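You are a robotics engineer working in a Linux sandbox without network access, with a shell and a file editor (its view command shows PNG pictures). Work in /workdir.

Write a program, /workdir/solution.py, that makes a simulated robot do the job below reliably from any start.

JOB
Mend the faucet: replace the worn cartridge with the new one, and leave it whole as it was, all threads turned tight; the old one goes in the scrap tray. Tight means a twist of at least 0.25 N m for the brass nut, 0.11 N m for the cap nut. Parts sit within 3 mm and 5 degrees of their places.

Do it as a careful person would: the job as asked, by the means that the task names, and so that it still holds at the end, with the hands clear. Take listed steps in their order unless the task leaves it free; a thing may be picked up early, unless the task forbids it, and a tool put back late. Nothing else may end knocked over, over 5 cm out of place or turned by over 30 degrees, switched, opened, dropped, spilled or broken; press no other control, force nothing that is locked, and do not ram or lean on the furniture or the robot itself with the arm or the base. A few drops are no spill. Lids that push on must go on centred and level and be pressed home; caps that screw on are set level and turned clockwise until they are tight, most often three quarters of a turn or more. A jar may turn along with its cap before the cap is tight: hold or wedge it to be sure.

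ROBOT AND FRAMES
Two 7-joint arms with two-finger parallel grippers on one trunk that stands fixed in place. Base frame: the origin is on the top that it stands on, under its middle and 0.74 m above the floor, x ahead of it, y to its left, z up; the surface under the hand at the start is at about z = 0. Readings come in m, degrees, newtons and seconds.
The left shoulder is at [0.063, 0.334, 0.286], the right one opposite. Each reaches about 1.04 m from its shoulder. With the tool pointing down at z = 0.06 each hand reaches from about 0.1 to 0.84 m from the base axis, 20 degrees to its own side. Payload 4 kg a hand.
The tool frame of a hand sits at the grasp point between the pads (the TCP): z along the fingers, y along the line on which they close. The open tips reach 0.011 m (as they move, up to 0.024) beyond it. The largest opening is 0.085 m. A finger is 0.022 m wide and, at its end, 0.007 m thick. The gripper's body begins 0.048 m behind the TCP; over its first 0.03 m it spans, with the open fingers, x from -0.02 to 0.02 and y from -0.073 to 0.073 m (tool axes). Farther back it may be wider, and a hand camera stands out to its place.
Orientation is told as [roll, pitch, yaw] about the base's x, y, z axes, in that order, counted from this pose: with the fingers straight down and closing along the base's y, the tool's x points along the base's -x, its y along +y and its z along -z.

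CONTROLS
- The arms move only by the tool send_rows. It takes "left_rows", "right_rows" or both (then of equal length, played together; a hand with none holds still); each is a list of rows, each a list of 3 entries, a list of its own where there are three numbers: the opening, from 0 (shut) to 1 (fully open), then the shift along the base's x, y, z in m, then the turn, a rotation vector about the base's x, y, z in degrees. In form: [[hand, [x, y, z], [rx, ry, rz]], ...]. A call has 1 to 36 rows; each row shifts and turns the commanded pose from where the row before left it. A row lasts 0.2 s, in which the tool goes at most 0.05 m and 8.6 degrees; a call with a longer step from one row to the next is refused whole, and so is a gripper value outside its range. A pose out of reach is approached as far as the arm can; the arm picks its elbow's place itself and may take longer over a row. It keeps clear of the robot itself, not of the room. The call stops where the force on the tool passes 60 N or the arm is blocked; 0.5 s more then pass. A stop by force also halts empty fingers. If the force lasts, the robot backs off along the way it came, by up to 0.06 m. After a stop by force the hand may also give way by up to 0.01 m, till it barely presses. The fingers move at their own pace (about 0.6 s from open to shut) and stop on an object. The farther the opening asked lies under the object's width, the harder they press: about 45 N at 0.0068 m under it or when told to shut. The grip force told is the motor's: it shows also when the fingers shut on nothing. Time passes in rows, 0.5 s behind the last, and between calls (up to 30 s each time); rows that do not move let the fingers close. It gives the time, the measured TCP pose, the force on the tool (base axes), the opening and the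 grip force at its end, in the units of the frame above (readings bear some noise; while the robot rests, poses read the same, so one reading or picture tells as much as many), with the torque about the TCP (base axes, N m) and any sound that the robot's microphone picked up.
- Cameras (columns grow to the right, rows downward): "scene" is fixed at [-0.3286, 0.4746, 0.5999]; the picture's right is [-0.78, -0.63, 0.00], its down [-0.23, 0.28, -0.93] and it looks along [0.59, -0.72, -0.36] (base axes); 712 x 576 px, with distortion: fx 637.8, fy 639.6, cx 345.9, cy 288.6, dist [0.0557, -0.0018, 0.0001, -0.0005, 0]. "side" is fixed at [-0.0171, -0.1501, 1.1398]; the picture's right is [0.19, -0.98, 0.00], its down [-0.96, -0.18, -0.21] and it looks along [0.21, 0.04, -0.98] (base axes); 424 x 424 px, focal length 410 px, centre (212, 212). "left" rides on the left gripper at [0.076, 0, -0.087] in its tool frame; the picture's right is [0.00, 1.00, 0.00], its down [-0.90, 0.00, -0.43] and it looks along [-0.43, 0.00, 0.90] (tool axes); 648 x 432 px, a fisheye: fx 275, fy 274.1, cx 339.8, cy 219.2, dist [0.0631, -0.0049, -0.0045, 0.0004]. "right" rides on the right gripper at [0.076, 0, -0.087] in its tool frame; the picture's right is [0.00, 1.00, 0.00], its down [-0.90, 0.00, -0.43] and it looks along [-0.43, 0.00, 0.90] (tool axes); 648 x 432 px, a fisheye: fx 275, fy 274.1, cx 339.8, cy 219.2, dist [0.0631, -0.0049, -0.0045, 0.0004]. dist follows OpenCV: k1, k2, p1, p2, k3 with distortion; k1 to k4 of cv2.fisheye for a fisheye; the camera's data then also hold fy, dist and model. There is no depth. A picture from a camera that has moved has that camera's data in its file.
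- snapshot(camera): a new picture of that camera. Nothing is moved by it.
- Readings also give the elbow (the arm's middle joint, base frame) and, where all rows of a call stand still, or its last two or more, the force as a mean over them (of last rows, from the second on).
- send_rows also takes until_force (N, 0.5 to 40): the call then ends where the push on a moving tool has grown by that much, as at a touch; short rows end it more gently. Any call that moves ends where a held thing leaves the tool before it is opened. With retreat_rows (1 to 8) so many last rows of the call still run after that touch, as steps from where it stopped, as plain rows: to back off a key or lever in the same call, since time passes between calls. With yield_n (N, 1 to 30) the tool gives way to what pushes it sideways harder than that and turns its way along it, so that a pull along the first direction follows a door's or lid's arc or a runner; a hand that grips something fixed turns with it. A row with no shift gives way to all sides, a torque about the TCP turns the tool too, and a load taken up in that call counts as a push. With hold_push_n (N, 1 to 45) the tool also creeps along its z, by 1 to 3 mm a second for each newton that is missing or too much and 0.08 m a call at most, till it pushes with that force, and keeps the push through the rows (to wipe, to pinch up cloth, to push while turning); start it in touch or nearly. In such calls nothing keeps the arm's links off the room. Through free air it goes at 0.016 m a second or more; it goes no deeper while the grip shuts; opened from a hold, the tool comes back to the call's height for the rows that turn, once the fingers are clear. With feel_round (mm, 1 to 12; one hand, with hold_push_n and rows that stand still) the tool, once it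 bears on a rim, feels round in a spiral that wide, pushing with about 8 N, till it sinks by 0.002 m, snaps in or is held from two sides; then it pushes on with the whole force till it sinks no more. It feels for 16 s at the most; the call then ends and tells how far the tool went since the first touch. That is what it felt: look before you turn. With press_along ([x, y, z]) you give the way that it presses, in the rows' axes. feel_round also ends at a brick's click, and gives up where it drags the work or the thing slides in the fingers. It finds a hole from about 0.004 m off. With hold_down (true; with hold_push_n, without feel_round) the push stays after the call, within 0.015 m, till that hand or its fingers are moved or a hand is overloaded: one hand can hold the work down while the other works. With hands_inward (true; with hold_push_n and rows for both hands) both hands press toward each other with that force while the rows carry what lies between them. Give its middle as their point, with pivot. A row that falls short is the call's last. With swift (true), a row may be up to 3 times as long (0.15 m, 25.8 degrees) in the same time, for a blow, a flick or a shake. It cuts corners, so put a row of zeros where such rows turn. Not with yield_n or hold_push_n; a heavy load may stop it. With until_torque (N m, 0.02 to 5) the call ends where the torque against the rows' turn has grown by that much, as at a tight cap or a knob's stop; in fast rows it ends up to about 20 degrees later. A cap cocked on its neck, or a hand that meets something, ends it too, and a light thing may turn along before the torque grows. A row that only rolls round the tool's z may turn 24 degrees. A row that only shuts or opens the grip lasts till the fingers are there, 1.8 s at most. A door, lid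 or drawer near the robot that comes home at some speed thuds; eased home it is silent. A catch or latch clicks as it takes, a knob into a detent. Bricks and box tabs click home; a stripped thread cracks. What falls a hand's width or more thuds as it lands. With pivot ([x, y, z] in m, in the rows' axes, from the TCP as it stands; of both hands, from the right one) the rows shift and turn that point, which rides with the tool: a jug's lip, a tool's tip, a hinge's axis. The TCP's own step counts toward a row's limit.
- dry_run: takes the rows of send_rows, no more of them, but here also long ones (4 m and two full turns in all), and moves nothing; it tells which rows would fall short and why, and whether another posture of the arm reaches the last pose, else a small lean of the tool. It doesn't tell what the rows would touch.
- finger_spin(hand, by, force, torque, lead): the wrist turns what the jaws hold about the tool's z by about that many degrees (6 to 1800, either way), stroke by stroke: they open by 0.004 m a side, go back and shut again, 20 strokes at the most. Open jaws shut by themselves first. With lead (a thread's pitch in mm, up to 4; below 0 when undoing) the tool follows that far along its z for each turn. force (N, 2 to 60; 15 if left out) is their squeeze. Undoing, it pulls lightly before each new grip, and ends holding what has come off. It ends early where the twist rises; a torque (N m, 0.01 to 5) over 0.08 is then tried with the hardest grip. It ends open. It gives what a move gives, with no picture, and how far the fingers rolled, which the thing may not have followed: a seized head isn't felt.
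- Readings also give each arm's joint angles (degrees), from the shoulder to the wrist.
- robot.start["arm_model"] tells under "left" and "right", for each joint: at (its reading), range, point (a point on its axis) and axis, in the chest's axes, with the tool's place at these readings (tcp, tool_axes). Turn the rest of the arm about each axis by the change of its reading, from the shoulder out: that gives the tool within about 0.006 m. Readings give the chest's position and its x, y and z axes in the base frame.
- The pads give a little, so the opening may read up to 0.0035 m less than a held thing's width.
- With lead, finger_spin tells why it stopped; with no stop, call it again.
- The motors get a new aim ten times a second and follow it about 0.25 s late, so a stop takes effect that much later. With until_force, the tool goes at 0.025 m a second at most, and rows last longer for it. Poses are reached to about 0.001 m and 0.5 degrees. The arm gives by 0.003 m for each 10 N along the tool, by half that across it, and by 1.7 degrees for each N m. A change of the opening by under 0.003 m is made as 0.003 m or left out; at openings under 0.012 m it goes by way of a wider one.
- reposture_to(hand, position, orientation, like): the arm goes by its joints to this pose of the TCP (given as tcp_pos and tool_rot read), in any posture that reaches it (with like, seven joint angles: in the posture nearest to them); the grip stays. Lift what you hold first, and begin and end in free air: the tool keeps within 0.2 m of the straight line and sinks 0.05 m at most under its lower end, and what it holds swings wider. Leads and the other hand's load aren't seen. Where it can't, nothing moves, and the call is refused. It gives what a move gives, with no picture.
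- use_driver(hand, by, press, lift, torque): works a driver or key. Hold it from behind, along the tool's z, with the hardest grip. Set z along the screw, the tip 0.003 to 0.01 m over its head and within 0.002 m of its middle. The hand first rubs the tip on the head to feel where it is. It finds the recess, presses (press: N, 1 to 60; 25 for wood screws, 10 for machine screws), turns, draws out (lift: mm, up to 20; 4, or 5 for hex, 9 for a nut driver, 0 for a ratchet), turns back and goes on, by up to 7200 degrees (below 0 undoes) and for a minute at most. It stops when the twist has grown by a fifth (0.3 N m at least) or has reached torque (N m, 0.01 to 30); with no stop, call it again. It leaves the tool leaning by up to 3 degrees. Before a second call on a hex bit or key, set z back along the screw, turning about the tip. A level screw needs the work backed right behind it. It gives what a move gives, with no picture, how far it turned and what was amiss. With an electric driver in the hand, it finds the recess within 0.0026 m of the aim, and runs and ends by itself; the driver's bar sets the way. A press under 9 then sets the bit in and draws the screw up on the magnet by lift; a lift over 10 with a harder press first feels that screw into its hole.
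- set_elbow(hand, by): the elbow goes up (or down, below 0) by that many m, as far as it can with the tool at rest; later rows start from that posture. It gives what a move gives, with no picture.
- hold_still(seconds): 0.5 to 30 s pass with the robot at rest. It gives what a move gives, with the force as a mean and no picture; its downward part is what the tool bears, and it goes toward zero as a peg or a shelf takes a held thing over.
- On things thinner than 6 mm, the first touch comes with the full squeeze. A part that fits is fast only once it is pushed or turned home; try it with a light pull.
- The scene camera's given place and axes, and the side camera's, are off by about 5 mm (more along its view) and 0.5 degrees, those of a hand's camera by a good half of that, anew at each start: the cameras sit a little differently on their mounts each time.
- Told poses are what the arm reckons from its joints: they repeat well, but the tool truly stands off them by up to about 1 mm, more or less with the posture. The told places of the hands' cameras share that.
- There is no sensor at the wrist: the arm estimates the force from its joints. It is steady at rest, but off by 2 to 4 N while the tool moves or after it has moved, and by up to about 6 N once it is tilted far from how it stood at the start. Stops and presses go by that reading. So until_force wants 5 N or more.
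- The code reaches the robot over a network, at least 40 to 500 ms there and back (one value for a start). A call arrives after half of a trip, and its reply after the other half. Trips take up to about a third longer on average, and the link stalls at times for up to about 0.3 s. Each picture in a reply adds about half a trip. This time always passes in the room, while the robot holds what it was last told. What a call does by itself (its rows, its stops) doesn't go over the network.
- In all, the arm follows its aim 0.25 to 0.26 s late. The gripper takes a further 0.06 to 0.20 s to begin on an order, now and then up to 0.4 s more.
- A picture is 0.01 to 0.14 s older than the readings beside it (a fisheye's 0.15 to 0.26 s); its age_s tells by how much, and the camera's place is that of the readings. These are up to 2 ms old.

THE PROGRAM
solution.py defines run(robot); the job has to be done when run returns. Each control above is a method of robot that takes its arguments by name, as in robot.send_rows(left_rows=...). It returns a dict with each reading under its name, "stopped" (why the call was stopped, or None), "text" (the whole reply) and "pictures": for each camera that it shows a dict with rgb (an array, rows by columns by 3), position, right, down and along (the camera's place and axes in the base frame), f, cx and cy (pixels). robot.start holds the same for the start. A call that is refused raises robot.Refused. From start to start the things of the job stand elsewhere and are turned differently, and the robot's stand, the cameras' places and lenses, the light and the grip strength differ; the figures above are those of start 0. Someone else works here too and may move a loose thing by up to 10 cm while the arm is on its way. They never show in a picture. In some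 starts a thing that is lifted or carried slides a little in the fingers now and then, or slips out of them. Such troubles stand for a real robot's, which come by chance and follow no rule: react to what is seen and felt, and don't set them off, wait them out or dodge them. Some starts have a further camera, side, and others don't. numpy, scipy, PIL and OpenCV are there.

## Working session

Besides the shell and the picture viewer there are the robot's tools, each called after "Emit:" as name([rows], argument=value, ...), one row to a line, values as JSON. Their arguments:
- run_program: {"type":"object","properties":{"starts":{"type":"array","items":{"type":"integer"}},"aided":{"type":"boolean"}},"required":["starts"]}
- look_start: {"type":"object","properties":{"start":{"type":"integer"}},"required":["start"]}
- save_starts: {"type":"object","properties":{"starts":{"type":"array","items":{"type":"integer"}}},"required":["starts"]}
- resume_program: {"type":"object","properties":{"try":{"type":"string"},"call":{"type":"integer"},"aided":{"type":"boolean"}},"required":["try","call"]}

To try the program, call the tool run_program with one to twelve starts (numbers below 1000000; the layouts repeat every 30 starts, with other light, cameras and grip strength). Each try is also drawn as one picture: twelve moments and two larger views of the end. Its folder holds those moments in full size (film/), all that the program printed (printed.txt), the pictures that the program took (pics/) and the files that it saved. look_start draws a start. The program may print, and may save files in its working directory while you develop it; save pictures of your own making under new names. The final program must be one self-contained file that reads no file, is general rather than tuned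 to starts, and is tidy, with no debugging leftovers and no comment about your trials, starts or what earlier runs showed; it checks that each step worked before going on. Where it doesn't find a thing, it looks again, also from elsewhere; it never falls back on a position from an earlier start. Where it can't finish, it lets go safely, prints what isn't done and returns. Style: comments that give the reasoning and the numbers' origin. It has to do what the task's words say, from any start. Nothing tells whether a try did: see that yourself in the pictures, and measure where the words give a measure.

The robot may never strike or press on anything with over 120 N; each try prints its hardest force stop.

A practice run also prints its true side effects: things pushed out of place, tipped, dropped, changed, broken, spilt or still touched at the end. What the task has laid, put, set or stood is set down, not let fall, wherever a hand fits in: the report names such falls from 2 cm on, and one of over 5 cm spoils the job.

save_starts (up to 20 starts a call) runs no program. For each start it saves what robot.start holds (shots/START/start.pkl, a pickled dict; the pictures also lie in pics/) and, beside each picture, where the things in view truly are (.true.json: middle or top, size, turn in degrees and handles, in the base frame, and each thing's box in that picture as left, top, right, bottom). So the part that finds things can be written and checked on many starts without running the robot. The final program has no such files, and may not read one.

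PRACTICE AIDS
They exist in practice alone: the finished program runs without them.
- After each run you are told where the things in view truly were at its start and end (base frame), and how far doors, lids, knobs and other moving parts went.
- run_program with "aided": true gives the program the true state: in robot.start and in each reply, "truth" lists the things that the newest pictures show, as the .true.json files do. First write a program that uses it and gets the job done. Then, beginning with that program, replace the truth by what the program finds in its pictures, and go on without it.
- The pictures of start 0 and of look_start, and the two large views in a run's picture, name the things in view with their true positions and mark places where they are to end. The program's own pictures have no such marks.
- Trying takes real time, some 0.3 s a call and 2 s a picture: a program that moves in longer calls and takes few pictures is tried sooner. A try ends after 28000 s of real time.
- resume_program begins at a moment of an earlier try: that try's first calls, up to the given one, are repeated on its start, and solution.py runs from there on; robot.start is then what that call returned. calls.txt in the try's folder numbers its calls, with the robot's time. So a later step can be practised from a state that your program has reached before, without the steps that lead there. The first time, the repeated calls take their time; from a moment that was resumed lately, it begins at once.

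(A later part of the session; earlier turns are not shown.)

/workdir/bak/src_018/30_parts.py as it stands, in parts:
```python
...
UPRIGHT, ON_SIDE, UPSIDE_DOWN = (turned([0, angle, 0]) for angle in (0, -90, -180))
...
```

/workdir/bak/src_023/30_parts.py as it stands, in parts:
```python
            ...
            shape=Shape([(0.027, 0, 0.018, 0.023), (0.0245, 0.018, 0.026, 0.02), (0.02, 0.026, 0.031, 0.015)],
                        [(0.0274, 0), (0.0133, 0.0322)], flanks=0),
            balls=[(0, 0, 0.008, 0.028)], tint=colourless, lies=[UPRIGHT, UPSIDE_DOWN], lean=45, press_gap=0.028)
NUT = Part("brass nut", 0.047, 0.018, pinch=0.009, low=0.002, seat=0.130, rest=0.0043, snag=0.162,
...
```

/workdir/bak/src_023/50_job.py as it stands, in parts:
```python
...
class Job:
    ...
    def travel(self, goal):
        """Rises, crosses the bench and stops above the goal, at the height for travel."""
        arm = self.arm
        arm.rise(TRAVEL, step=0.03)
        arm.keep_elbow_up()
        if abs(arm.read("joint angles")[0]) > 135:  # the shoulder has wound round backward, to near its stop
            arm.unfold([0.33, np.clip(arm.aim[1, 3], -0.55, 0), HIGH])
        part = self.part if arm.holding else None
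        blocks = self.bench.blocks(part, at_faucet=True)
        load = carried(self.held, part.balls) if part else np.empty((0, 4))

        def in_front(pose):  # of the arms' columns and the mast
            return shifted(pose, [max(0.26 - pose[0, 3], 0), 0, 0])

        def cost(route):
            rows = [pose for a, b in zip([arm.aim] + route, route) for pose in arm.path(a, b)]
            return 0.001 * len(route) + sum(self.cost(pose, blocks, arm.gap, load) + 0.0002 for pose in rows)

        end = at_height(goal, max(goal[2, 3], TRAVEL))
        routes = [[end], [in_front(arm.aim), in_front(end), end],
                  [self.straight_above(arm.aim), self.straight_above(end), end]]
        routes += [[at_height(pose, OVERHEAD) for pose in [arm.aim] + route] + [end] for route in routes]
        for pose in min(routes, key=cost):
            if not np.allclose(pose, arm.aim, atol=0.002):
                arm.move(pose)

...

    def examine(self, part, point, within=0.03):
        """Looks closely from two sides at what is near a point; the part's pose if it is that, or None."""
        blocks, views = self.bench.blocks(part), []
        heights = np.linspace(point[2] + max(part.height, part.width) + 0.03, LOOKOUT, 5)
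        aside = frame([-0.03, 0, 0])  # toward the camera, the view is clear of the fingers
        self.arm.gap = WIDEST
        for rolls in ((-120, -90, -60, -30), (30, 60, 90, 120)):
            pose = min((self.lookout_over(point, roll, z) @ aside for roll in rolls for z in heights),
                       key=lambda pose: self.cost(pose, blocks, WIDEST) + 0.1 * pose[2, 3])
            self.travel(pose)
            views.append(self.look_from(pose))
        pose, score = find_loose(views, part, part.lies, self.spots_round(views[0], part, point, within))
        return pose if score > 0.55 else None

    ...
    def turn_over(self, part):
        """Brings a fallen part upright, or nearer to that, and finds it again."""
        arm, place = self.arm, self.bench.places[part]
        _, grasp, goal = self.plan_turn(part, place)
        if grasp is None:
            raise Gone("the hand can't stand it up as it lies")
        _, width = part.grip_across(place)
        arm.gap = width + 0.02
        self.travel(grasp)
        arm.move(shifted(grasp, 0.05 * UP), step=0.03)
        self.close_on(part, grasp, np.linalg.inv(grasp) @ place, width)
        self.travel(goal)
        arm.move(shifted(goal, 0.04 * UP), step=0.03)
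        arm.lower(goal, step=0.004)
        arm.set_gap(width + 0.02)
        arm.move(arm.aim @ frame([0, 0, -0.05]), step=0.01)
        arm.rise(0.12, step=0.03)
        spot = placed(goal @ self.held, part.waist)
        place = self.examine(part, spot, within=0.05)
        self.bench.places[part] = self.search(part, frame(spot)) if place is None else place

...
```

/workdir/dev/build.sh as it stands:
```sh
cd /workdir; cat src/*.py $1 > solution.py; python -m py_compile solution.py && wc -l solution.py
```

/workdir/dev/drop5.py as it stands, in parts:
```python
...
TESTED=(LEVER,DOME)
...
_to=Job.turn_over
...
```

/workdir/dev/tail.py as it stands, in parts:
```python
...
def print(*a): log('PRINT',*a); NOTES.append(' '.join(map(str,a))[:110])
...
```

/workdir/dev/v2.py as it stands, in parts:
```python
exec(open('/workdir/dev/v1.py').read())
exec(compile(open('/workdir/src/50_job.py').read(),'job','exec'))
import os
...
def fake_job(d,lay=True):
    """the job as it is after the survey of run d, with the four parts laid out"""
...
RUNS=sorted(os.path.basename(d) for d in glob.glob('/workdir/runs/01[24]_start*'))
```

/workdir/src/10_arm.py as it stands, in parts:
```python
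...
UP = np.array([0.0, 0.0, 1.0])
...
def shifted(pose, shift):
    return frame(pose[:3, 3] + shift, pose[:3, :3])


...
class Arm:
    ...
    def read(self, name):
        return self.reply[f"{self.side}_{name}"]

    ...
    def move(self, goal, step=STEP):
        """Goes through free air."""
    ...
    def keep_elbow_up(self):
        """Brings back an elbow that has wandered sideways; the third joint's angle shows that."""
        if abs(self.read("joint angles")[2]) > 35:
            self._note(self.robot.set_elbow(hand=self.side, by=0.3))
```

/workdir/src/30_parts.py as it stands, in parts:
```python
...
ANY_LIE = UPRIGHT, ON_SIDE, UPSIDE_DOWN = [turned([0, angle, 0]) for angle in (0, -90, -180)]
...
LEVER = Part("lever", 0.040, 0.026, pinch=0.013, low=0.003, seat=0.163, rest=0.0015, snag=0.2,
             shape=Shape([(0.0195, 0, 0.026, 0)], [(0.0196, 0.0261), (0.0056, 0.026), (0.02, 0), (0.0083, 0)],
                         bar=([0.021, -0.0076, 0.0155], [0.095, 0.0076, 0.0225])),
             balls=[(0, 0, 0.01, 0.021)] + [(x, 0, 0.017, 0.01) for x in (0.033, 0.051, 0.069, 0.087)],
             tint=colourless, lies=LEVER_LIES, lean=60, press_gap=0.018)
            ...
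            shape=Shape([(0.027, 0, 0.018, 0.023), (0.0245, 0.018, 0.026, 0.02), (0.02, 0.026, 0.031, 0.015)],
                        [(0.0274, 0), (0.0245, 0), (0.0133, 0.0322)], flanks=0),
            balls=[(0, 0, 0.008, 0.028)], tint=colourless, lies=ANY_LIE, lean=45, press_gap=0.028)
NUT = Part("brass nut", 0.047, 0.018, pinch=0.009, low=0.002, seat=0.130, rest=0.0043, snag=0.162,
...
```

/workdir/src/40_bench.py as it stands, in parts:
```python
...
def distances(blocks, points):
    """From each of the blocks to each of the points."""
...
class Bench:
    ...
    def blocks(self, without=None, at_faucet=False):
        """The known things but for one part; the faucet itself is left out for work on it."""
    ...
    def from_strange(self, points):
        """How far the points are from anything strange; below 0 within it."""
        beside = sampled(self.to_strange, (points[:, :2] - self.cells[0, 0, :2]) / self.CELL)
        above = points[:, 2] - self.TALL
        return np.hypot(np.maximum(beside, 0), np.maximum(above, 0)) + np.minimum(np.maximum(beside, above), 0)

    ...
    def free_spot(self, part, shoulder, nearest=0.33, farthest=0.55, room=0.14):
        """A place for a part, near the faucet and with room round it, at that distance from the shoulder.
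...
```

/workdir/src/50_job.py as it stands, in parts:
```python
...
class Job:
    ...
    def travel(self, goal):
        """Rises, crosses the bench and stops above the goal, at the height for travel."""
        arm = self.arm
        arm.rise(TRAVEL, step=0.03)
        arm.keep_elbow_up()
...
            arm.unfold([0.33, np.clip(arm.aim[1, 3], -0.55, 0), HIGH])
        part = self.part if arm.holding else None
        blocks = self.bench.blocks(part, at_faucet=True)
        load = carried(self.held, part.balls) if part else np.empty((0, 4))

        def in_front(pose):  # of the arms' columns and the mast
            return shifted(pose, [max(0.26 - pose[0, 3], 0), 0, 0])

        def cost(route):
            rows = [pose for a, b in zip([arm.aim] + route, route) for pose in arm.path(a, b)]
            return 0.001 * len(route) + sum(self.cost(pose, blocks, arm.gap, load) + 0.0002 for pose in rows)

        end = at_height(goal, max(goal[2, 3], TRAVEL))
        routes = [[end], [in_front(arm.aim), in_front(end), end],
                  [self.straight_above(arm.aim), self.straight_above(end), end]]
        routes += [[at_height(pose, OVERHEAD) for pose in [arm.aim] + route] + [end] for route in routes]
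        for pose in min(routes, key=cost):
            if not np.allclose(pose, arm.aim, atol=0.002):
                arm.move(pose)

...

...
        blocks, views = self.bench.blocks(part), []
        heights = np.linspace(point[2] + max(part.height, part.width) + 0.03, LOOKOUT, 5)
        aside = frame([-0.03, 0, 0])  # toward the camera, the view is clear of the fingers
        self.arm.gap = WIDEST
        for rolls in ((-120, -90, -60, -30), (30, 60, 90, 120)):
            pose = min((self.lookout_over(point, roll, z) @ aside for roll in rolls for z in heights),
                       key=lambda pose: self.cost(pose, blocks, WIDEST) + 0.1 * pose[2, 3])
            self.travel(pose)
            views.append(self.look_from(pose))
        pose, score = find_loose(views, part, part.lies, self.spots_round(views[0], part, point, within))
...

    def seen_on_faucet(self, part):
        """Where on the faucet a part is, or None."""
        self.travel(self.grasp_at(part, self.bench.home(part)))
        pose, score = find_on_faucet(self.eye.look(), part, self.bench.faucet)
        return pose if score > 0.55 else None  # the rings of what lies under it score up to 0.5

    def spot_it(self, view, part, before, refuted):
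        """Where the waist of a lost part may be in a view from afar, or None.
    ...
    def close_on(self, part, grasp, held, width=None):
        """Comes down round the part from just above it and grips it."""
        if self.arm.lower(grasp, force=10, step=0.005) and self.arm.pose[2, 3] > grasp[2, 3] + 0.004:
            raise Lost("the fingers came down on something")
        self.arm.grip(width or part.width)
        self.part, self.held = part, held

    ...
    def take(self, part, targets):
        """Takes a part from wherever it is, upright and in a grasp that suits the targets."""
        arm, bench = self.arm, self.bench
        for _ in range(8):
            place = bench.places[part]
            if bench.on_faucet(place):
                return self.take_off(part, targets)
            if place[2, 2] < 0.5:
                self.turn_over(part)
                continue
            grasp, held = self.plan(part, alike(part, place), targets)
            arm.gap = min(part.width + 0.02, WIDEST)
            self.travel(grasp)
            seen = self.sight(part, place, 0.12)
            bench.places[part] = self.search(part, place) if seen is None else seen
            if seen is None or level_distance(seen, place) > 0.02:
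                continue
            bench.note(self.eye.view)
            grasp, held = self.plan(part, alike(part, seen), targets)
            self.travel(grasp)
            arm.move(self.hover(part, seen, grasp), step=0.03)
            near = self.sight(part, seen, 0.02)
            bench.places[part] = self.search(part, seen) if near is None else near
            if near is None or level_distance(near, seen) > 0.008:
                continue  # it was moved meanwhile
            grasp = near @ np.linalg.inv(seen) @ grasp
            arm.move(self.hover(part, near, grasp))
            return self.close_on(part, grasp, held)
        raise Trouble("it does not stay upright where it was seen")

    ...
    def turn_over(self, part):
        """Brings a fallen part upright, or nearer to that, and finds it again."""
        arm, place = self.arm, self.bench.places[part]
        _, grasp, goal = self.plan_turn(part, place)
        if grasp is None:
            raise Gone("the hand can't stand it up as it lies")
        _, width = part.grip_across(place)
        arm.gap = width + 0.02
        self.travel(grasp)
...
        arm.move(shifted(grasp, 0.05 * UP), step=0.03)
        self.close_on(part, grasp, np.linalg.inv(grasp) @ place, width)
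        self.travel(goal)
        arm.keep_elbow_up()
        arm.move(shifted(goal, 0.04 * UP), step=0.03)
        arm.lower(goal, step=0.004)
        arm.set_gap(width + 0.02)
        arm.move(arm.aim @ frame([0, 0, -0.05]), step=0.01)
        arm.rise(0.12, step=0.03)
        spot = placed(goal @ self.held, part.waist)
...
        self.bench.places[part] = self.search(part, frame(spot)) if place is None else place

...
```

```bash
cd /workdir; python - <<'E'
def sub(f,a,b,n=1):
    s=open(f).read(); assert s.count(a)==n,(f,a,s.count(a)); open(f,'w').write(s.replace(a,b))
J='src/50_job.py'; P='src/30_parts.py'
sub(P,'tint=colourless, lies=[UPRIGHT, UPSIDE_DOWN], lean=45','tint=colourless, lies=ANY_LIE, lean=45')
sub(P,'[(0.0274, 0), (0.0133, 0.0322)], flanks=0)','[(0.0274, 0), (0.0245, 0), (0.0133, 0.0322)], flanks=0)')
sub(J,'''        if abs(arm.read("joint angles")[0]) > 135:  # the shoulder has wound round backward, to near its stop
''','''        if abs(arm.read("joint angles")[0]) > 135 and not arm.holding:  # the shoulder has wound round, to near its stop
''')
sub(J,'''    def examine(self, part, point, within=0.03):
        """Looks closely from two sides at what is near a point; the part's pose if it is that, or None."""
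''','''    def examine(self, part, point, within=0.03, least=0.55):
        """Looks closely from two sides at what is near a point; the part's pose if it scores enough, or None."""
''')
sub(J,'''        return pose if score > 0.55 else None

    def seen_on_faucet''','''        return pose if score > least else None

    def seen_on_faucet''')
sub(J,'''        place = self.examine(part, spot, within=0.05)
''','''        place = self.examine(part, spot, within=0.05, least=0.38)  # nothing else is near, so faint edges will do
''')
sub(J,'''        self.travel(grasp)
        arm.move(shifted(grasp, 0.05 * UP), step=0.03)
        self.close_on(part, grasp, np.linalg.inv(grasp) @ place, width)
        self.travel(goal)
''','''        self.travel(grasp)
        arm.keep_elbow_up()  # tilting swings it out sideways, where it would come down on things
        arm.move(shifted(grasp, 0.05 * UP), step=0.03)
        self.close_on(part, grasp, np.linalg.inv(grasp) @ place, width)
        self.travel(goal)
        arm.keep_elbow_up()
''')
s=open('dev/drop5.py').read()
a=s.index("                if part is LEVER and attempt==0:"); b=s.index("                C=[")
open('dev/drop5.py','w').write((s[:a]+s[b:]).replace('WALL[1]=2700','WALL[1]=3000'))
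E
grep -n -A52 "def plan_turn" src/50_job.py; sh dev/build.sh; python dev/unused.py; sh dev/build.sh "dev/tail.py dev/drop5.py"
```

```text
278:    def plan_turn(self, part, place, look_ahead=True):
279-        """For a fallen part: the cost of standing it up, the tool's pose to grip it and the one to let it go in.
280-
281-        Near the bench the hand tilts by some 60 degrees either way, and not in
282-        every direction. So a part is let go leaning, to tip upright by itself;
283-        where that can't be done at once, it is first laid the way that suits.
284-        """
285-        spots = [self.bench.free_spot(part, self.arm.shoulder, out, out + 0.1, room=0.25) for out in (0.42, 0.52, 0.62)]
286-        across, width = part.grip_across(place)
287-        waist, grips = placed(place, part.waist), []
288-        room = min(placed(part.resting(place[:3, :3]), part.waist)[2] - 0.002, 0.012)
289-        for yaw in bearing(across) + np.array([-90, 90]):
290-            for tilt in range(-54, 67, 12):
291-                held = np.linalg.inv(pinching(waist, room, width, yaw, tilt)) @ place
292-                cost, grasp = self.easiest(part, alike(part, place), held)
293-                if grasp is not None and headroom(grasp, width + 0.02) > 0.002:
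294-                    grips.append((cost, grasp, held))
295-
296-        def laid(turn):
297-            return [pose for spot in spots for pose in all_round(spot @ part.resting(turn))]
298-
299-        def best_to(ends, onward):
300-            best = (1.0, None, None)
301-            for taking, grasp, held in grips:
302-                tool = ends[0] @ np.linalg.inv(held)
303-                fall = max(0.002 - min(headroom(tool, gap) for gap in (width, width + 0.02)), 0)
304-                if angle_between(tool[:3, 2], -UP) < 68 and fall < 0.019 and taking + onward + 2 * fall < best[0]:
305-                    leaving, goal = self.easiest(part, [shifted(end, fall * UP) for end in ends], held)
306-                    best = min(best, (taking + onward + 2 * fall + leaving, grasp, goal), key=first)
307-            return best
308-
309-        plans = [best_to(laid(turned([0, -lean, 0])), 0.001 * lean) for lean in range(part.lean, -1, -10)]
310-        if look_ahead and min(plans, key=first)[0] > 0.15:
311-            for lie in (lie for lie in part.lies if lie[2, 2] < 0.5):
312-                for end in laid(lie)[::3]:
313-                    if best_to([end], 0)[0] < 1:
314-                        plans.append(best_to([end], 0.1 + self.plan_turn(part, end, look_ahead=False)[0]))
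315-        return min(plans, key=first)
316-
317-    def turn_over(self, part):
318-        """Brings a fallen part upright, or nearer to that, and finds it again."""
319-        arm, place = self.arm, self.bench.places[part]
320-        _, grasp, goal = self.plan_turn(part, place)
321-        if grasp is None:
322-            raise Gone("the hand can't stand it up as it lies")
323-        _, width = part.grip_across(place)
324-        arm.gap = width + 0.02
325-        self.travel(grasp)
326-        arm.keep_elbow_up()  # tilting swings it out sideways, where it would come down on things
327-        arm.move(shifted(grasp, 0.05 * UP), step=0.03)
328-        self.close_on(part, grasp, np.linalg.inv(grasp) @ place, width)
329-        self.travel(goal)
330-        arm.keep_elbow_up()
1707 solution.py
unused run 1693
local bright_blue green
local _polar x
local _polar y
1822 solution.py
```

```bash
cd /workdir; cat > dev/t_sp.py <<'E'
exec(open('/workdir/dev/v2.py').read())
for d in RUNS:
    job=fake_job(d); b=job.bench; o=[]
    for out in (0.42,0.52,0.62):
        s=b.free_spot(LEVER,job.arm.shoulder,out,out+0.1,room=0.25); p=s[None,:3,3]
        o.append('%s st %.2f kn %.2f'%(np.round(p[0,:2],2),b.from_strange(p)[0],distances(b.blocks(LEVER),p).min()))
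    print(d,' | '.join(o))
E
timeout 550 python dev/t_sp.py
```

```text
012_start30 [ 0.42 -0.55] st 0.13 kn 0.08 | [0.28 0.19] st 0.14 kn 0.08 | [0.31 0.24] st 0.12 kn 0.12
012_start31 [ 0.4  -0.07] st 0.17 kn 0.08 | [0.48 0.07] st 0.09 kn 0.08 | [0.52 0.09] st 0.07 kn 0.12
012_start34 [ 0.34 -0.65] st 0.13 kn 0.11 | [ 0.43 -0.7 ] st 0.08 kn 0.21 | [0.32 0.27] st 0.10 kn 0.09
012_start38 [0.25 0.12] st 0.19 kn 0.19 | [0.26 0.16] st 0.18 kn 0.20 | [0.32 0.24] st 0.12 kn 0.12
012_start39 [0.25 0.1 ] st 0.18 kn 0.10 | [0.26 0.16] st 0.17 kn 0.15 | [0.32 0.24] st 0.13 kn 0.12
012_start43 [ 0.47 -0.43] st 0.11 kn 0.16 | [0.4  0.18] st 0.07 kn 0.05 | [0.38 0.27] st 0.11 kn 0.08
012_start44 [ 0.36 -0.63] st 0.14 kn 0.14 | [0.27 0.19] st 0.12 kn 0.08 | [0.3  0.25] st 0.10 kn 0.11
012_start48 [ 0.52 -0.09] st 0.09 kn 0.08 | [0.36 0.21] st 0.14 kn 0.11 | [0.36 0.23] st 0.14 kn 0.13
012_start50 [0.46 0.  ] st 0.15 kn 0.06 | [0.47 0.02] st 0.13 kn 0.08 | [0.47 0.14] st 0.10 kn 0.07
012_start52 [ 0.46 -0.19] st 0.09 kn 0.09 | [0.41 0.18] st 0.11 kn 0.07 | [0.4  0.26] st 0.12 kn 0.08
012_start53 [ 0.45 -0.5 ] st 0.13 kn 0.08 | [0.3  0.23] st 0.12 kn 0.12 | [0.31 0.24] st 0.11 kn 0.12
012_start56 [0.26 0.15] st 0.25 kn 0.11 | [0.31 0.16] st 0.21 kn 0.08 | [0.37 0.21] st 0.15 kn 0.12
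014_start62 [ 0.49 -0.26] st 0.11 kn 0.08 | [0.38 0.17] st 0.12 kn 0.08 | [0.36 0.23] st 0.14 kn 0.08
014_start63 [ 0.41 -0.61] st 0.12 kn 0.09 | [0.31 0.23] st 0.13 kn 0.08 | [0.32 0.24] st 0.13 kn 0.09
014_start65 [ 0.48 -0.26] st 0.12 kn 0.08 | [0.47 0.01] st 0.08 kn 0.08 | [0.46 0.15] st 0.07 kn 0.06
014_start66 [ 0.47 -0.13] st 0.10 kn 0.08 | [ 0.54 -0.12] st 0.09 kn 0.15 | [0.31 0.27] st 0.10 kn 0.08
014_start67 [ 0.48 -0.27] st 0.11 kn 0.09 | [0.28 0.21] st 0.24 kn 0.15 | [0.37 0.21] st 0.15 kn 0.15
014_start69 [0.25 0.1 ] st 0.18 kn 0.09 | [0.26 0.16] st 0.17 kn 0.14 | [0.32 0.24] st 0.13 kn 0.12
014_start70 [0.23 0.08] st 0.12 kn 0.12 | [ 0.57 -0.22] st 0.09 kn 0.18 | [ 0.66 -0.17] st 0.05 kn 0.28
014_start71 [ 0.47 -0.44] st 0.14 kn 0.10 | [0.3  0.24] st 0.23 kn 0.08 | [0.4  0.26] st 0.12 kn 0.11
014_start72 [ 0.46 -0.01] st 0.15 kn 0.08 | [0.5  0.08] st 0.15 kn 0.11 | [0.52 0.09] st 0.14 kn 0.13
014_start75 [ 0.37 -0.03] st 0.17 kn 0.04 | [0.48 0.07] st 0.09 kn 0.08 | [0.52 0.09] st 0.06 kn 0.12
014_start76 [ 0.48 -0.05] st 0.12 kn 0.08 | [ 0.5  -0.05] st 0.12 kn 0.10 | [ 0.61 -0.04] st 0.10 kn 0.21
014_start77 [ 0.47 -0.05] st 0.12 kn 0.08 | [0.28 0.21] st 0.23 kn 0.15 | [0.36 0.22] st 0.15 kn 0.15
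```

```bash
cd /workdir; python - <<'E'
def sub(f,a,b,n=1):
    s=open(f).read(); assert s.count(a)==n,(f,a,s.count(a)); open(f,'w').write(s.replace(a,b))
J='src/50_job.py'
sub(J,'''        spots = [self.bench.free_spot(part, self.arm.shoulder, out, out + 0.1, room=0.25) for out in (0.42, 0.52, 0.62)]
''','''        # A tilted hand needs its length of room, and the wrist bends farther the farther out it is.
        spots = [self.bench.free_spot(part, self.arm.shoulder, out, out + 0.1, room=0.25) for out in (0.42, 0.52, 0.62)]
''')
sub(J,'''        Near the bench the hand tilts by some 60 degrees either way, and not in
        every direction. So''','''        Near the bench the hand tilts by some 65 degrees either way, and not in
        every direction. So''')
E
sh dev/build.sh "dev/tail.py dev/drop5.py"
```

```text
1823 solution.py
```

Emit:
run_program(starts=[0,2,3,5,8,9,12,13,19,21], aided=true)

```text
start 0: the program ran to its end; ended at 415 s after 175 calls; force stops 0; side effects: none; picture: runs/025_start0/film.png
truly, at the start (base frame, m): new cartridge middle [0.089, -0.229, 0.05], turned 107.0 degrees; trim dome middle [0.275, -0.2, 0.145], turned -90.0 degrees; faucet lever middle [0.275, -0.162, 0.176], turned -90.0 degrees; cap nut middle [0.275, -0.2, 0.197], turned -90.0 degrees; scrap top [0.376, -0.348, 0.004], turned -123.0 degrees; leaflet middle [0.554, -0.003, 0.133], turned -79.0 degrees; scrap tray middle [0.376, -0.348, 0.016], turned -123.0 degrees
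truly, at the end (base frame, m): new cartridge middle [0.089, -0.229, 0.05], turned 107.0 degrees; brass nut middle [0.275, -0.2, 0.139], turned -90.0 degrees; trim dome middle [0.279, -0.579, 0.016], turned 176.0 degrees; faucet lever middle [0.383, -0.482, 0.013], turned -150.0 degrees; cap nut middle [0.241, 0.1, 0.008], turned 4.0 degrees; worn cartridge middle [0.275, -0.2, 0.148], turned -90.0 degrees; scrap top [0.376, -0.348, 0.004], turned -123.0 degrees; scrap tray middle [0.376, -0.348, 0.016], turned -123.0 degrees; supply hose carton middle [0.65, -0.47, 0.038], turned -85.0 degrees
t=415 wall=1256 FAILED lever: the right arm was stopped: the pose is out of reach | dom 180 seen 180 | T90 | T0 | =>0

start 2: the program ran to its end; ended at 581 s after 250 calls; force stops 0; side effects: none; picture: runs/025_start2/film.png
truly, at the start (base frame, m): new cartridge middle [0.457, -0.095, 0.05], turned 6.0 degrees; trim dome middle [0.325, -0.1, 0.145], turned -90.0 degrees; faucet lever middle [0.325, -0.062, 0.176], turned -90.0 degrees; cap nut middle [0.325, -0.1, 0.197], turned -90.0 degrees; scrap top [0.357, -0.332, 0.004], turned -91.0 degrees; scrap tray middle [0.357, -0.332, 0.016], turned -91.0 degrees
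truly, at the end (base frame, m): new cartridge middle [0.457, -0.095, 0.05], turned 6.0 degrees; brass nut middle [0.325, -0.1, 0.139], turned -90.0 degrees; trim dome middle [0.491, -0.241, 0.016], turned -131.0 degrees; faucet lever middle [0.432, -0.503, 0.013], turned 61.0 degrees; cap nut middle [0.359, -0.48, 0.008], turned -85.0 degrees; worn cartridge middle [0.325, -0.1, 0.148], turned -90.0 degrees; scrap top [0.357, -0.332, 0.004], turned -91.0 degrees; scrap tray middle [0.357, -0.332, 0.016], turned -91.0 degrees; supply hose carton middle [0.7, -0.37, 0.038], turned -85.0 degrees; leaflet middle [0.635, 0.055, 0.133], turned -79.0 degrees
t=581 wall=1738 lev 180 seen 180 | T11 | =>10 | dom 64 seen 180 | T90 | T0 | =>0

start 3: the program ran to its end; ended at 669 s after 241 calls; force stops 0; side effects: none; picture: runs/025_start3/film.png
truly, at the start (base frame, m): new cartridge middle [0.166, -0.375, 0.05], turned 156.0 degrees; trim dome middle [0.225, -0.15, 0.145], turned -90.0 degrees; faucet lever middle [0.225, -0.112, 0.176], turned -90.0 degrees; cap nut middle [0.225, -0.15, 0.197], turned -90.0 degrees; scrap top [0.402, -0.3, 0.004], turned -86.0 degrees; leaflet middle [0.533, 0.112, 0.133], turned -101.0 degrees; supply hose carton middle [0.6, -0.42, 0.038], turned -85.0 degrees; scrap tray middle [0.402, -0.3, 0.016], turned -86.0 degrees
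truly, at the end (base frame, m): new cartridge middle [0.166, -0.375, 0.05], turned 156.0 degrees; brass nut middle [0.225, -0.15, 0.139], turned -90.0 degrees; trim dome middle [0.389, -0.59, 0.016], turned -132.0 degrees; faucet lever middle [0.352, -0.483, 0.013], turned 59.0 degrees; cap nut middle [0.27, 0.15, 0.008], turned -12.0 degrees; scrap top [0.402, -0.3, 0.004], turned -86.0 degrees; supply hose carton middle [0.6, -0.42, 0.038], turned -85.0 degrees; scrap tray middle [0.402, -0.3, 0.016], turned -86.0 degrees
t=668 wall=1978 lev 180 seen 180 | lever: the right arm was stopped: the pose is out of reach | T11 | =>10 | dom 180 seen 180 | T90 | T0 | =>0

start 5: the program ran to its end; ended at 509 s after 212 calls; force stops 0; side effects: none; picture: runs/025_start5/film.png
truly, at the start (base frame, m): new cartridge middle [0.283, -0.001, 0.05], turned 162.0 degrees; trim dome middle [0.325, 0.1, 0.145], turned -90.0 degrees; faucet lever middle [0.325, 0.138, 0.176], turned -90.0 degrees; cap nut middle [0.325, 0.1, 0.197], turned -90.0 degrees; scrap top [0.326, -0.153, 0.004], turned -79.0 degrees; leaflet middle [0.628, 0.248, 0.133], turned -85.0 degrees; scrap tray middle [0.326, -0.153, 0.016], turned -79.0 degrees
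truly, at the end (base frame, m): new cartridge middle [0.283, -0.001, 0.05], turned 162.0 degrees; brass nut middle [0.325, 0.1, 0.139], turned -90.0 degrees; trim dome middle [0.45, -0.16, 0.016], turned -161.0 degrees; faucet lever middle [0.423, -0.251, 0.013], turned 1.0 degrees; cap nut middle [0.448, -0.059, 0.008], turned -41.0 degrees; worn cartridge middle [0.325, 0.1, 0.148], turned -90.0 degrees; scrap top [0.325, -0.153, 0.004], turned -80.0 degrees; scrap tray middle [0.325, -0.153, 0.016], turned -80.0 degrees; supply hose carton middle [0.7, -0.17, 0.038], turned -85.0 degrees
t=509 wall=1610 lev 90 seen 90 | T11 | =>10 | dom 180 seen 180 | T90 | T0 | =>0

start 8: the program ran to its end; ended at 543 s after 226 calls; force stops 0; side effects: none; picture: runs/025_start8/film.png
truly, at the start (base frame, m): new cartridge middle [0.404, -0.218, 0.05], turned 168.0 degrees; trim dome middle [0.275, -0.25, 0.145], turned -90.0 degrees; faucet lever middle [0.275, -0.212, 0.176], turned -90.0 degrees; cap nut middle [0.275, -0.25, 0.197], turned -90.0 degrees; scrap top [0.296, -0.548, 0.004], turned -65.0 degrees; leaflet middle [0.546, 0.057, 0.133], turned -92.0 degrees; scrap tray middle [0.296, -0.548, 0.016], turned -65.0 degrees
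truly, at the end (base frame, m): new cartridge middle [0.404, -0.218, 0.05], turned 168.0 degrees; brass nut middle [0.275, -0.25, 0.139], turned -90.0 degrees; trim dome middle [0.3, 0.059, 0.016], turned -78.0 degrees; faucet lever middle [0.18, 0.081, 0.01], turned 36.0 degrees; cap nut middle [0.4, -0.379, 0.008], turned -60.0 degrees; worn cartridge middle [0.275, -0.25, 0.148], turned -90.0 degrees; scrap top [0.296, -0.548, 0.004], turned -65.0 degrees; leaflet middle [0.546, 0.057, 0.133], turned -92.0 degrees
t=543 wall=1662 up | FAILED lever: it slipped out of the fingers | dom 180 seen 180 | T90 | dome: it slipped out of the fingers | T90 | T0 | =>0

start 9: the program ran to its end; ended at 529 s after 230 calls; force stops 0; side effects: none; picture: runs/025_start9/film.png
truly, at the start (base frame, m): new cartridge middle [0.261, -0.366, 0.05], turned 79.0 degrees; trim dome middle [0.275, -0.25, 0.145], turned -90.0 degrees; faucet lever middle [0.275, -0.212, 0.176], turned -90.0 degrees; cap nut middle [0.275, -0.25, 0.197], turned -90.0 degrees; scrap top [0.316, -0.524, 0.004], turned -87.0 degrees; leaflet middle [0.544, -0.034, 0.133], turned -86.0 degrees; scrap tray middle [0.316, -0.524, 0.016], turned -87.0 degrees
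truly, at the end (base frame, m): new cartridge middle [0.261, -0.366, 0.05], turned 79.0 degrees; brass nut middle [0.275, -0.25, 0.139], turned -90.0 degrees; trim dome middle [0.29, 0.14, 0.016], turned -86.0 degrees; faucet lever middle [0.259, 0.019, 0.013], turned 120.0 degrees; cap nut middle [0.422, -0.39, 0.008], turned -61.0 degrees; worn cartridge middle [0.275, -0.25, 0.148], turned -90.0 degrees; scrap top [0.316, -0.524, 0.004], turned -87.0 degrees; leaflet middle [0.544, -0.034, 0.133], turned -86.0 degrees
t=529 wall=1585 lev 180 seen 180 | T180 | T0 | =>0 | dom 180 seen 180 | T90 | T0 | =>0

start 12: the program ran to its end; ended at 552 s after 233 calls; force stops 0; side effects: none; picture: runs/025_start12/film.png
truly, at the start (base frame, m): new cartridge middle [0.207, 0.079, 0.05], turned -161.0 degrees; trim dome middle [0.325, 0.1, 0.145], turned -90.0 degrees; faucet lever middle [0.325, 0.138, 0.176], turned -90.0 degrees; cap nut middle [0.325, 0.1, 0.197], turned -90.0 degrees; scrap top [0.267, -0.193, 0.004], turned -96.0 degrees; scrap tray middle [0.267, -0.193, 0.016], turned -96.0 degrees
truly, at the end (base frame, m): new cartridge middle [0.207, 0.079, 0.05], turned -161.0 degrees; brass nut middle [0.325, 0.1, 0.139], turned -90.0 degrees; trim dome middle [0.45, -0.131, 0.029], turned -143.0 degrees; faucet lever middle [0.499, -0.016, 0.01], turned 120.0 degrees; cap nut middle [0.379, -0.06, 0.008], turned -40.0 degrees; worn cartridge middle [0.325, 0.1, 0.148], turned -90.0 degrees; scrap top [0.267, -0.193, 0.004], turned -96.0 degrees; scrap tray middle [0.267, -0.193, 0.016], turned -96.0 degrees
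t=552 wall=1641 lev 180 seen 180 | lever: it slipped out of the fingers | T180 | T0 | =>0 | dom 67 seen 180 | T90 | dome: the hand can't stand it up as it lies | FAILED dome: the hand can't stand it up as it lies

start 13: the program ran to its end; ended at 530 s after 234 calls; force stops 0; side effects: none; picture: runs/025_start13/film.png
truly, at the start (base frame, m): new cartridge middle [0.21, -0.087, 0.05], turned 109.0 degrees; trim dome middle [0.275, 0.05, 0.145], turned -90.0 degrees; faucet lever middle [0.275, 0.088, 0.176], turned -90.0 degrees; cap nut middle [0.275, 0.05, 0.197], turned -90.0 degrees; scrap top [0.439, -0.119, 0.004], turned -70.0 degrees; leaflet middle [0.592, 0.222, 0.133], turned -104.0 degrees
truly, at the end (base frame, m): new cartridge middle [0.21, -0.087, 0.05], turned 109.0 degrees; brass nut middle [0.275, 0.05, 0.139], turned -90.0 degrees; trim dome middle [0.349, -0.171, 0.016], turned 148.0 degrees; faucet lever middle [0.439, -0.338, 0.013], turned -121.0 degrees; cap nut middle [0.389, -0.279, 0.008], turned -69.0 degrees; worn cartridge middle [0.275, 0.05, 0.148], turned -90.0 degrees; scrap top [0.439, -0.118, 0.004], turned -70.0 degrees; scrap tray middle [0.439, -0.118, 0.016], turned -70.0 degrees; supply hose carton middle [0.65, -0.22, 0.038], turned -85.0 degrees
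t=530 wall=1660 lev 90 seen 90 | T11 | =>10 | dom 180 seen 180 | T90 | T0 | =>0

start 19: the program ran to its end; ended at 993 s after 391 calls; force stops 0; side effects: mf dome is still touched; picture: runs/025_start19/film.png
truly, at the start (base frame, m): new cartridge middle [0.175, 0.028, 0.05], turned -162.0 degrees; trim dome middle [0.325, 0.1, 0.145], turned -90.0 degrees; faucet lever middle [0.325, 0.138, 0.176], turned -90.0 degrees; cap nut middle [0.325, 0.1, 0.197], turned -90.0 degrees; scrap top [0.473, -0.135, 0.004], turned -109.0 degrees; scrap tray middle [0.473, -0.135, 0.016], turned -109.0 degrees
truly, at the end (base frame, m): new cartridge middle [0.175, 0.028, 0.05], turned -162.0 degrees; brass nut middle [0.325, 0.1, 0.139], turned -90.0 degrees; trim dome middle [0.531, 0.109, 0.067], turned 45.0 degrees; faucet lever middle [0.447, 0.001, 0.013], turned 30.0 degrees; cap nut middle [0.33, -0.07, 0.008], turned -41.0 degrees; worn cartridge middle [0.325, 0.1, 0.148], turned -90.0 degrees; scrap top [0.475, -0.13, 0.004], turned -112.0 degrees; scrap tray middle [0.475, -0.13, 0.016], turned -112.0 degrees; supply hose carton middle [0.704, -0.172, 0.038], turned -87.0 degrees; leaflet middle [0.655, 0.477, 0.133], turned -85.0 degrees
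t=990 wall=3001 lev 90 seen 90 | lever: the fingers came down on something | lever: the fingers came down on something | lever: the fingers came down on something | T90 | T90 | T90 | T11 | =>11 | dom 180 seen 180 | CRASH RuntimeError('wall guard')

start 21: the program ran to its end; ended at 627 s after 257 calls; force stops 0; side effects: none; picture: runs/025_start21/film.png
truly, at the start (base frame, m): new cartridge middle [0.174, -0.051, 0.05], turned 8.0 degrees; trim dome middle [0.275, 0.05, 0.145], turned -90.0 degrees; faucet lever middle [0.275, 0.088, 0.176], turned -90.0 degrees; cap nut middle [0.275, 0.05, 0.197], turned -90.0 degrees; scrap top [0.4, -0.104, 0.004], turned -78.0 degrees; leaflet middle [0.543, 0.303, 0.133], turned -82.0 degrees; scrap tray middle [0.4, -0.104, 0.016], turned -78.0 degrees
truly, at the end (base frame, m): new cartridge middle [0.174, -0.051, 0.05], turned 8.0 degrees; brass nut middle [0.275, 0.05, 0.139], turned -90.0 degrees; trim dome middle [0.695, -0.034, 0.027], turned -64.0 degrees; faucet lever middle [0.391, -0.321, 0.013], turned -135.0 degrees; cap nut middle [0.387, -0.246, 0.008], turned -66.0 degrees; worn cartridge middle [0.275, 0.05, 0.148], turned -90.0 degrees; scrap top [0.4, -0.104, 0.004], turned -78.0 degrees; scrap tray middle [0.4, -0.104, 0.016], turned -78.0 degrees; supply hose carton middle [0.65, -0.22, 0.038], turned -85.0 degrees
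t=627 wall=1761 up | FAILED lever: it slipped out of the fingers | dom 90 seen 90 | dome: the fingers shut to 40 mm, not on it | dome: the fingers came down on something | dome: the fingers came down on something | dome: the fingers came down on something | dome: the fingers came down on something | dome: the fingers came down on something | FAILED dome: the fingers came down on something
```

```bash
cd /workdir; f(){ sed 's/ F \[[^]]*\] Tz [-0-9.]* / /; s/ e \[[^]]*\]//' | cut -c1-${1:-200}; }; echo == 21; n=$(grep -n "DROP dome" runs/025_start21/log.txt | head -1 | cut -d: -f1); tail -n +$n runs/025_start21/log.txt | grep -v "^ *t .*op 0.08\|SHOT" | head -48 | f; echo == 12;  n=$(grep -n "DROP dome" runs/025_start12/log.txt | head -1 | cut -d: -f1); tail -n +$n runs/025_start12/log.txt | grep "plan_turn\|find_loose" | f
```

```text
== 21
DROP dome
SEARCH dome
 find_loose dome [417.1, -317.6, 27.4] yaw -46.6 tilt 90.0 share 0.51 TRUE [0.695, -0.034] yaw -64.0 tilt 90 z [-0.01, 0.065] views 1 lies 3 pts 14547 (0.9s)
 EXAMINE dome
  find_loose dome [409.5, -317.9, 27.4] yaw -39.2 tilt 90.0 share 0.55 TRUE [0.695, -0.034] yaw -64.0 tilt 90 z [-0.01, 0.065] views 2 lies 3 pts 841 (0.8s)
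 find_loose dome [360.1, -341.0, 0.0] yaw 0.0 tilt 0.0 share 0.48 TRUE [0.695, -0.034] yaw -64.0 tilt 90 z [-0.01, 0.065] views 1 lies 3 pts 14486 (0.8s)
 EXAMINE dome
  find_loose dome [386.3, -333.0, 27.4] yaw -48.9 tilt 90.0 share 0.55 TRUE [0.695, -0.034] yaw -64.0 tilt 90 z [-0.01, 0.065] views 2 lies 3 pts 961 (1.2s)
 find_loose dome [402.3, -286.0, 27.4] yaw 136.1 tilt 90.0 share 0.56 TRUE [0.695, -0.034] yaw -64.0 tilt 90 z [-0.01, 0.065] views 1 lies 3 pts 20808 (1.5s)
 EXAMINE dome
  find_loose dome [409.1, -314.8, 27.4] yaw -45.7 tilt 90.0 share 0.54 TRUE [0.695, -0.034] yaw -64.0 tilt 90 z [-0.01, 0.065] views 2 lies 3 pts 792 (0.7s)
 find_loose dome [389.1, -293.2, 27.4] yaw 131.3 tilt 90.0 share 0.49 TRUE [0.695, -0.034] yaw -64.0 tilt 90 z [-0.01, 0.065] views 1 lies 3 pts 20771 (0.6s)
 EXAMINE dome
  find_loose dome [395.8, -306.0, 27.4] yaw -46.0 tilt 90.0 share 0.67 TRUE [0.695, -0.034] yaw -64.0 tilt 90 z [-0.01, 0.065] views 2 lies 3 pts 835 (1.1s)
TAKE dome
 TURN_OVER dome
  plan_turn dome cost 0.047 tilts -54 31 end [350.8, 280.0, 2.4] yaw -90.0 tilt 5.0 (2.1s)
  t 351.2 [370.6, -317.5, 244.7] [0.1, 0.0, -145.1] op 0.0741 g 0.2 j [1, 5, -1, 114, 0, 61, 33] 
  t 355.0 [381.2, -290.5, 244.8] [0.2, -53.8, -45.8] op 0.0741 g 0.0 j [40, 15, -19, 134, 62, 70, 32] 
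  t 357.1 [381.2, -290.9, 85.0] [0.1, -54.0, -46.1] op 0.0741 g 0.1 j [45, 47, -14, 141, 84, 63, -10] 
  CLOSE_ON dome
   t 360.1 [380.9, -290.6, 38.6] [-0.3, -54.1, -45.8] op 0.0744 g 1.6 j [46, 57, -12, 139, 89, 63, -19] 
   t 361.4 [381.5, -291.1, 36.7] [-0.3, -54.1, -45.8] op 0.0403 g 0.1 j [46, 57, -12, 139, 90, 63, -19] 
PRINT dome: the fingers shut to 40 mm, not on it
LET_GO
 t 362.7 [381.6, -291.0, 36.8] [-0.3, -54.1, -45.8] op 0.0603 g 0.0 j [46, 57, -12, 139, 90, 63, -19] 
 t 365.9 [381.3, -290.8, 245.7] [-0.1, -54.0, -45.9] op 0.0603 g 0.1 j [39, 15, -20, 134, 62, 70, 32] 
SEARCH dome
 find_loose dome [264.3, 169.4, 57.4] yaw 15.0 tilt 90.0 share 0.55 TRUE [0.695, -0.034] yaw -64.0 tilt 90 z [-0.01, 0.065] views 1 lies 3 pts 20917 (0.8s)
 EXAMINE dome
  find_loose dome [272.8, 136.1, 57.4] yaw -0.8 tilt 90.0 share 0.34 TRUE [0.695, -0.034] yaw -64.0 tilt 90 z [-0.01, 0.065] views 2 lies 3 pts 625 (0.8s)
 find_loose dome [411.8, -294.2, 27.4] yaw 131.6 tilt 90.0 share 0.53 TRUE [0.695, -0.034] yaw -64.0 tilt 90 z [-0.01, 0.065] views 1 lies 3 pts 20881 (0.6s)
 EXAMINE dome
  find_loose dome [405.0, -319.4, 27.4] yaw -44.4 tilt 90.0 share 0.63 TRUE [0.695, -0.034] yaw -64.0 tilt 90 z [-0.01, 0.065] views 2 lies 3 pts 839 (1.0s)
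TAKE dome
 TURN_OVER dome
  plan_turn dome cost 0.054 tilts -54 31 end [350.8, 280.0, 2.4] yaw -90.0 tilt 5.0 (2.1s)
  t 410.7 [392.7, -317.6, 245.2] [0.1, -0.2, -145.3] op 0.0744 g 0.1 j [3, 8, 1, 110, 0, 62, 33] 
  t 414.6 [390.3, -304.6, 244.7] [-0.1, -54.2, -43.9] op 0.0744 g 0.1 j [37, 14, -18, 137, 66, 67, 32] 
  t 416.8 [390.2, -304.6, 85.9] [-0.1, -54.2, -44.2] op 0.0744 g 0.0 j [43, 47, -13, 143, 89, 63, -12] 
  CLOSE_ON dome
   t 419.7 [390.6, -304.9, 43.4] [-0.4, -54.5, -44.0] op 0.0744 g 0.0 j [44, 57, -12, 142, 94, 64, -20] r11: TOUCH
PRINT dome: the fingers came down on something
LET_GO
SEARCH dome
 find_loose dome [415.6, -316.2, 27.4] yaw -42.1 tilt 90.0 share 0.51 TRUE [0.695, -0.034] yaw -64.0 tilt 90 z [-0.01, 0.065] views 1 lies 3 pts 14396 (0.9s)
 EXAMINE dome
  find_loose dome [395.7, -336.8, 27.4] yaw -33.9 tilt 90.0 share 0.55 TRUE [0.695, -0.034] yaw -64.0 tilt 90 z [-0.01, 0.065] views 2 lies 3 pts 841 (1.3s)
== 12
 find_loose dome [416.1, -13.7, 32.2] yaw -180.0 tilt 180.0 share 0.60 TRUE [0.459, -0.122] yaw -16.0 tilt 67 z [0.061, 0.143] views 1 lies 3 pts 22766 (1.2s)
  find_loose dome [415.7, -13.4, 32.2] yaw -180.0 tilt 180.0 share 0.68 TRUE [0.459, -0.122] yaw -16.0 tilt 67 z [0.061, 0.143] views 2 lies 3 pts 835 (0.9s)
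  plan_turn dome cost 0.174 tilts 30 -60 end [449.0, -150.0, 30.8] yaw -0.0 tilt 90.0 (25.8s)
   find_loose dome [451.2, -136.1, 32.2] yaw -180.0 tilt 180.0 share 0.31 TRUE [0.45, -0.131] yaw -143.0 tilt 100 z [-0.006, 0.064] views 2 lies 3 pts 2025 (0.9s)
   find_loose dome [442.8, -115.3, 27.4] yaw 91.7 tilt 90.0 share 0.57 TRUE [0.45, -0.131] yaw -143.0 tilt 100 z [-0.006, 0.064] views 1 lies 3 pts 22763 (0.9s)
    find_loose dome [451.0, -155.4, 27.4] yaw -92.6 tilt 90.0 share 0.35 TRUE [0.45, -0.131] yaw -143.0 tilt 100 z [-0.006, 0.064] views 2 lies 3 pts 729 (0.7s)
   find_loose dome [282.6, 137.8, 57.4] yaw 19.2 tilt 90.0 share 0.62 TRUE [0.45, -0.131] yaw -143.0 tilt 100 z [-0.006, 0.064] views 1 lies 3 pts 22705 (0.8s)
    find_loose dome [316.4, 164.7, 57.4] yaw 1.2 tilt 90.0 share 0.55 TRUE [0.45, -0.131] yaw -143.0 tilt 100 z [-0.006, 0.064] views 2 lies 3 pts 625 (1.3s)
  plan_turn dome cost 1.000 (0.1s)
```

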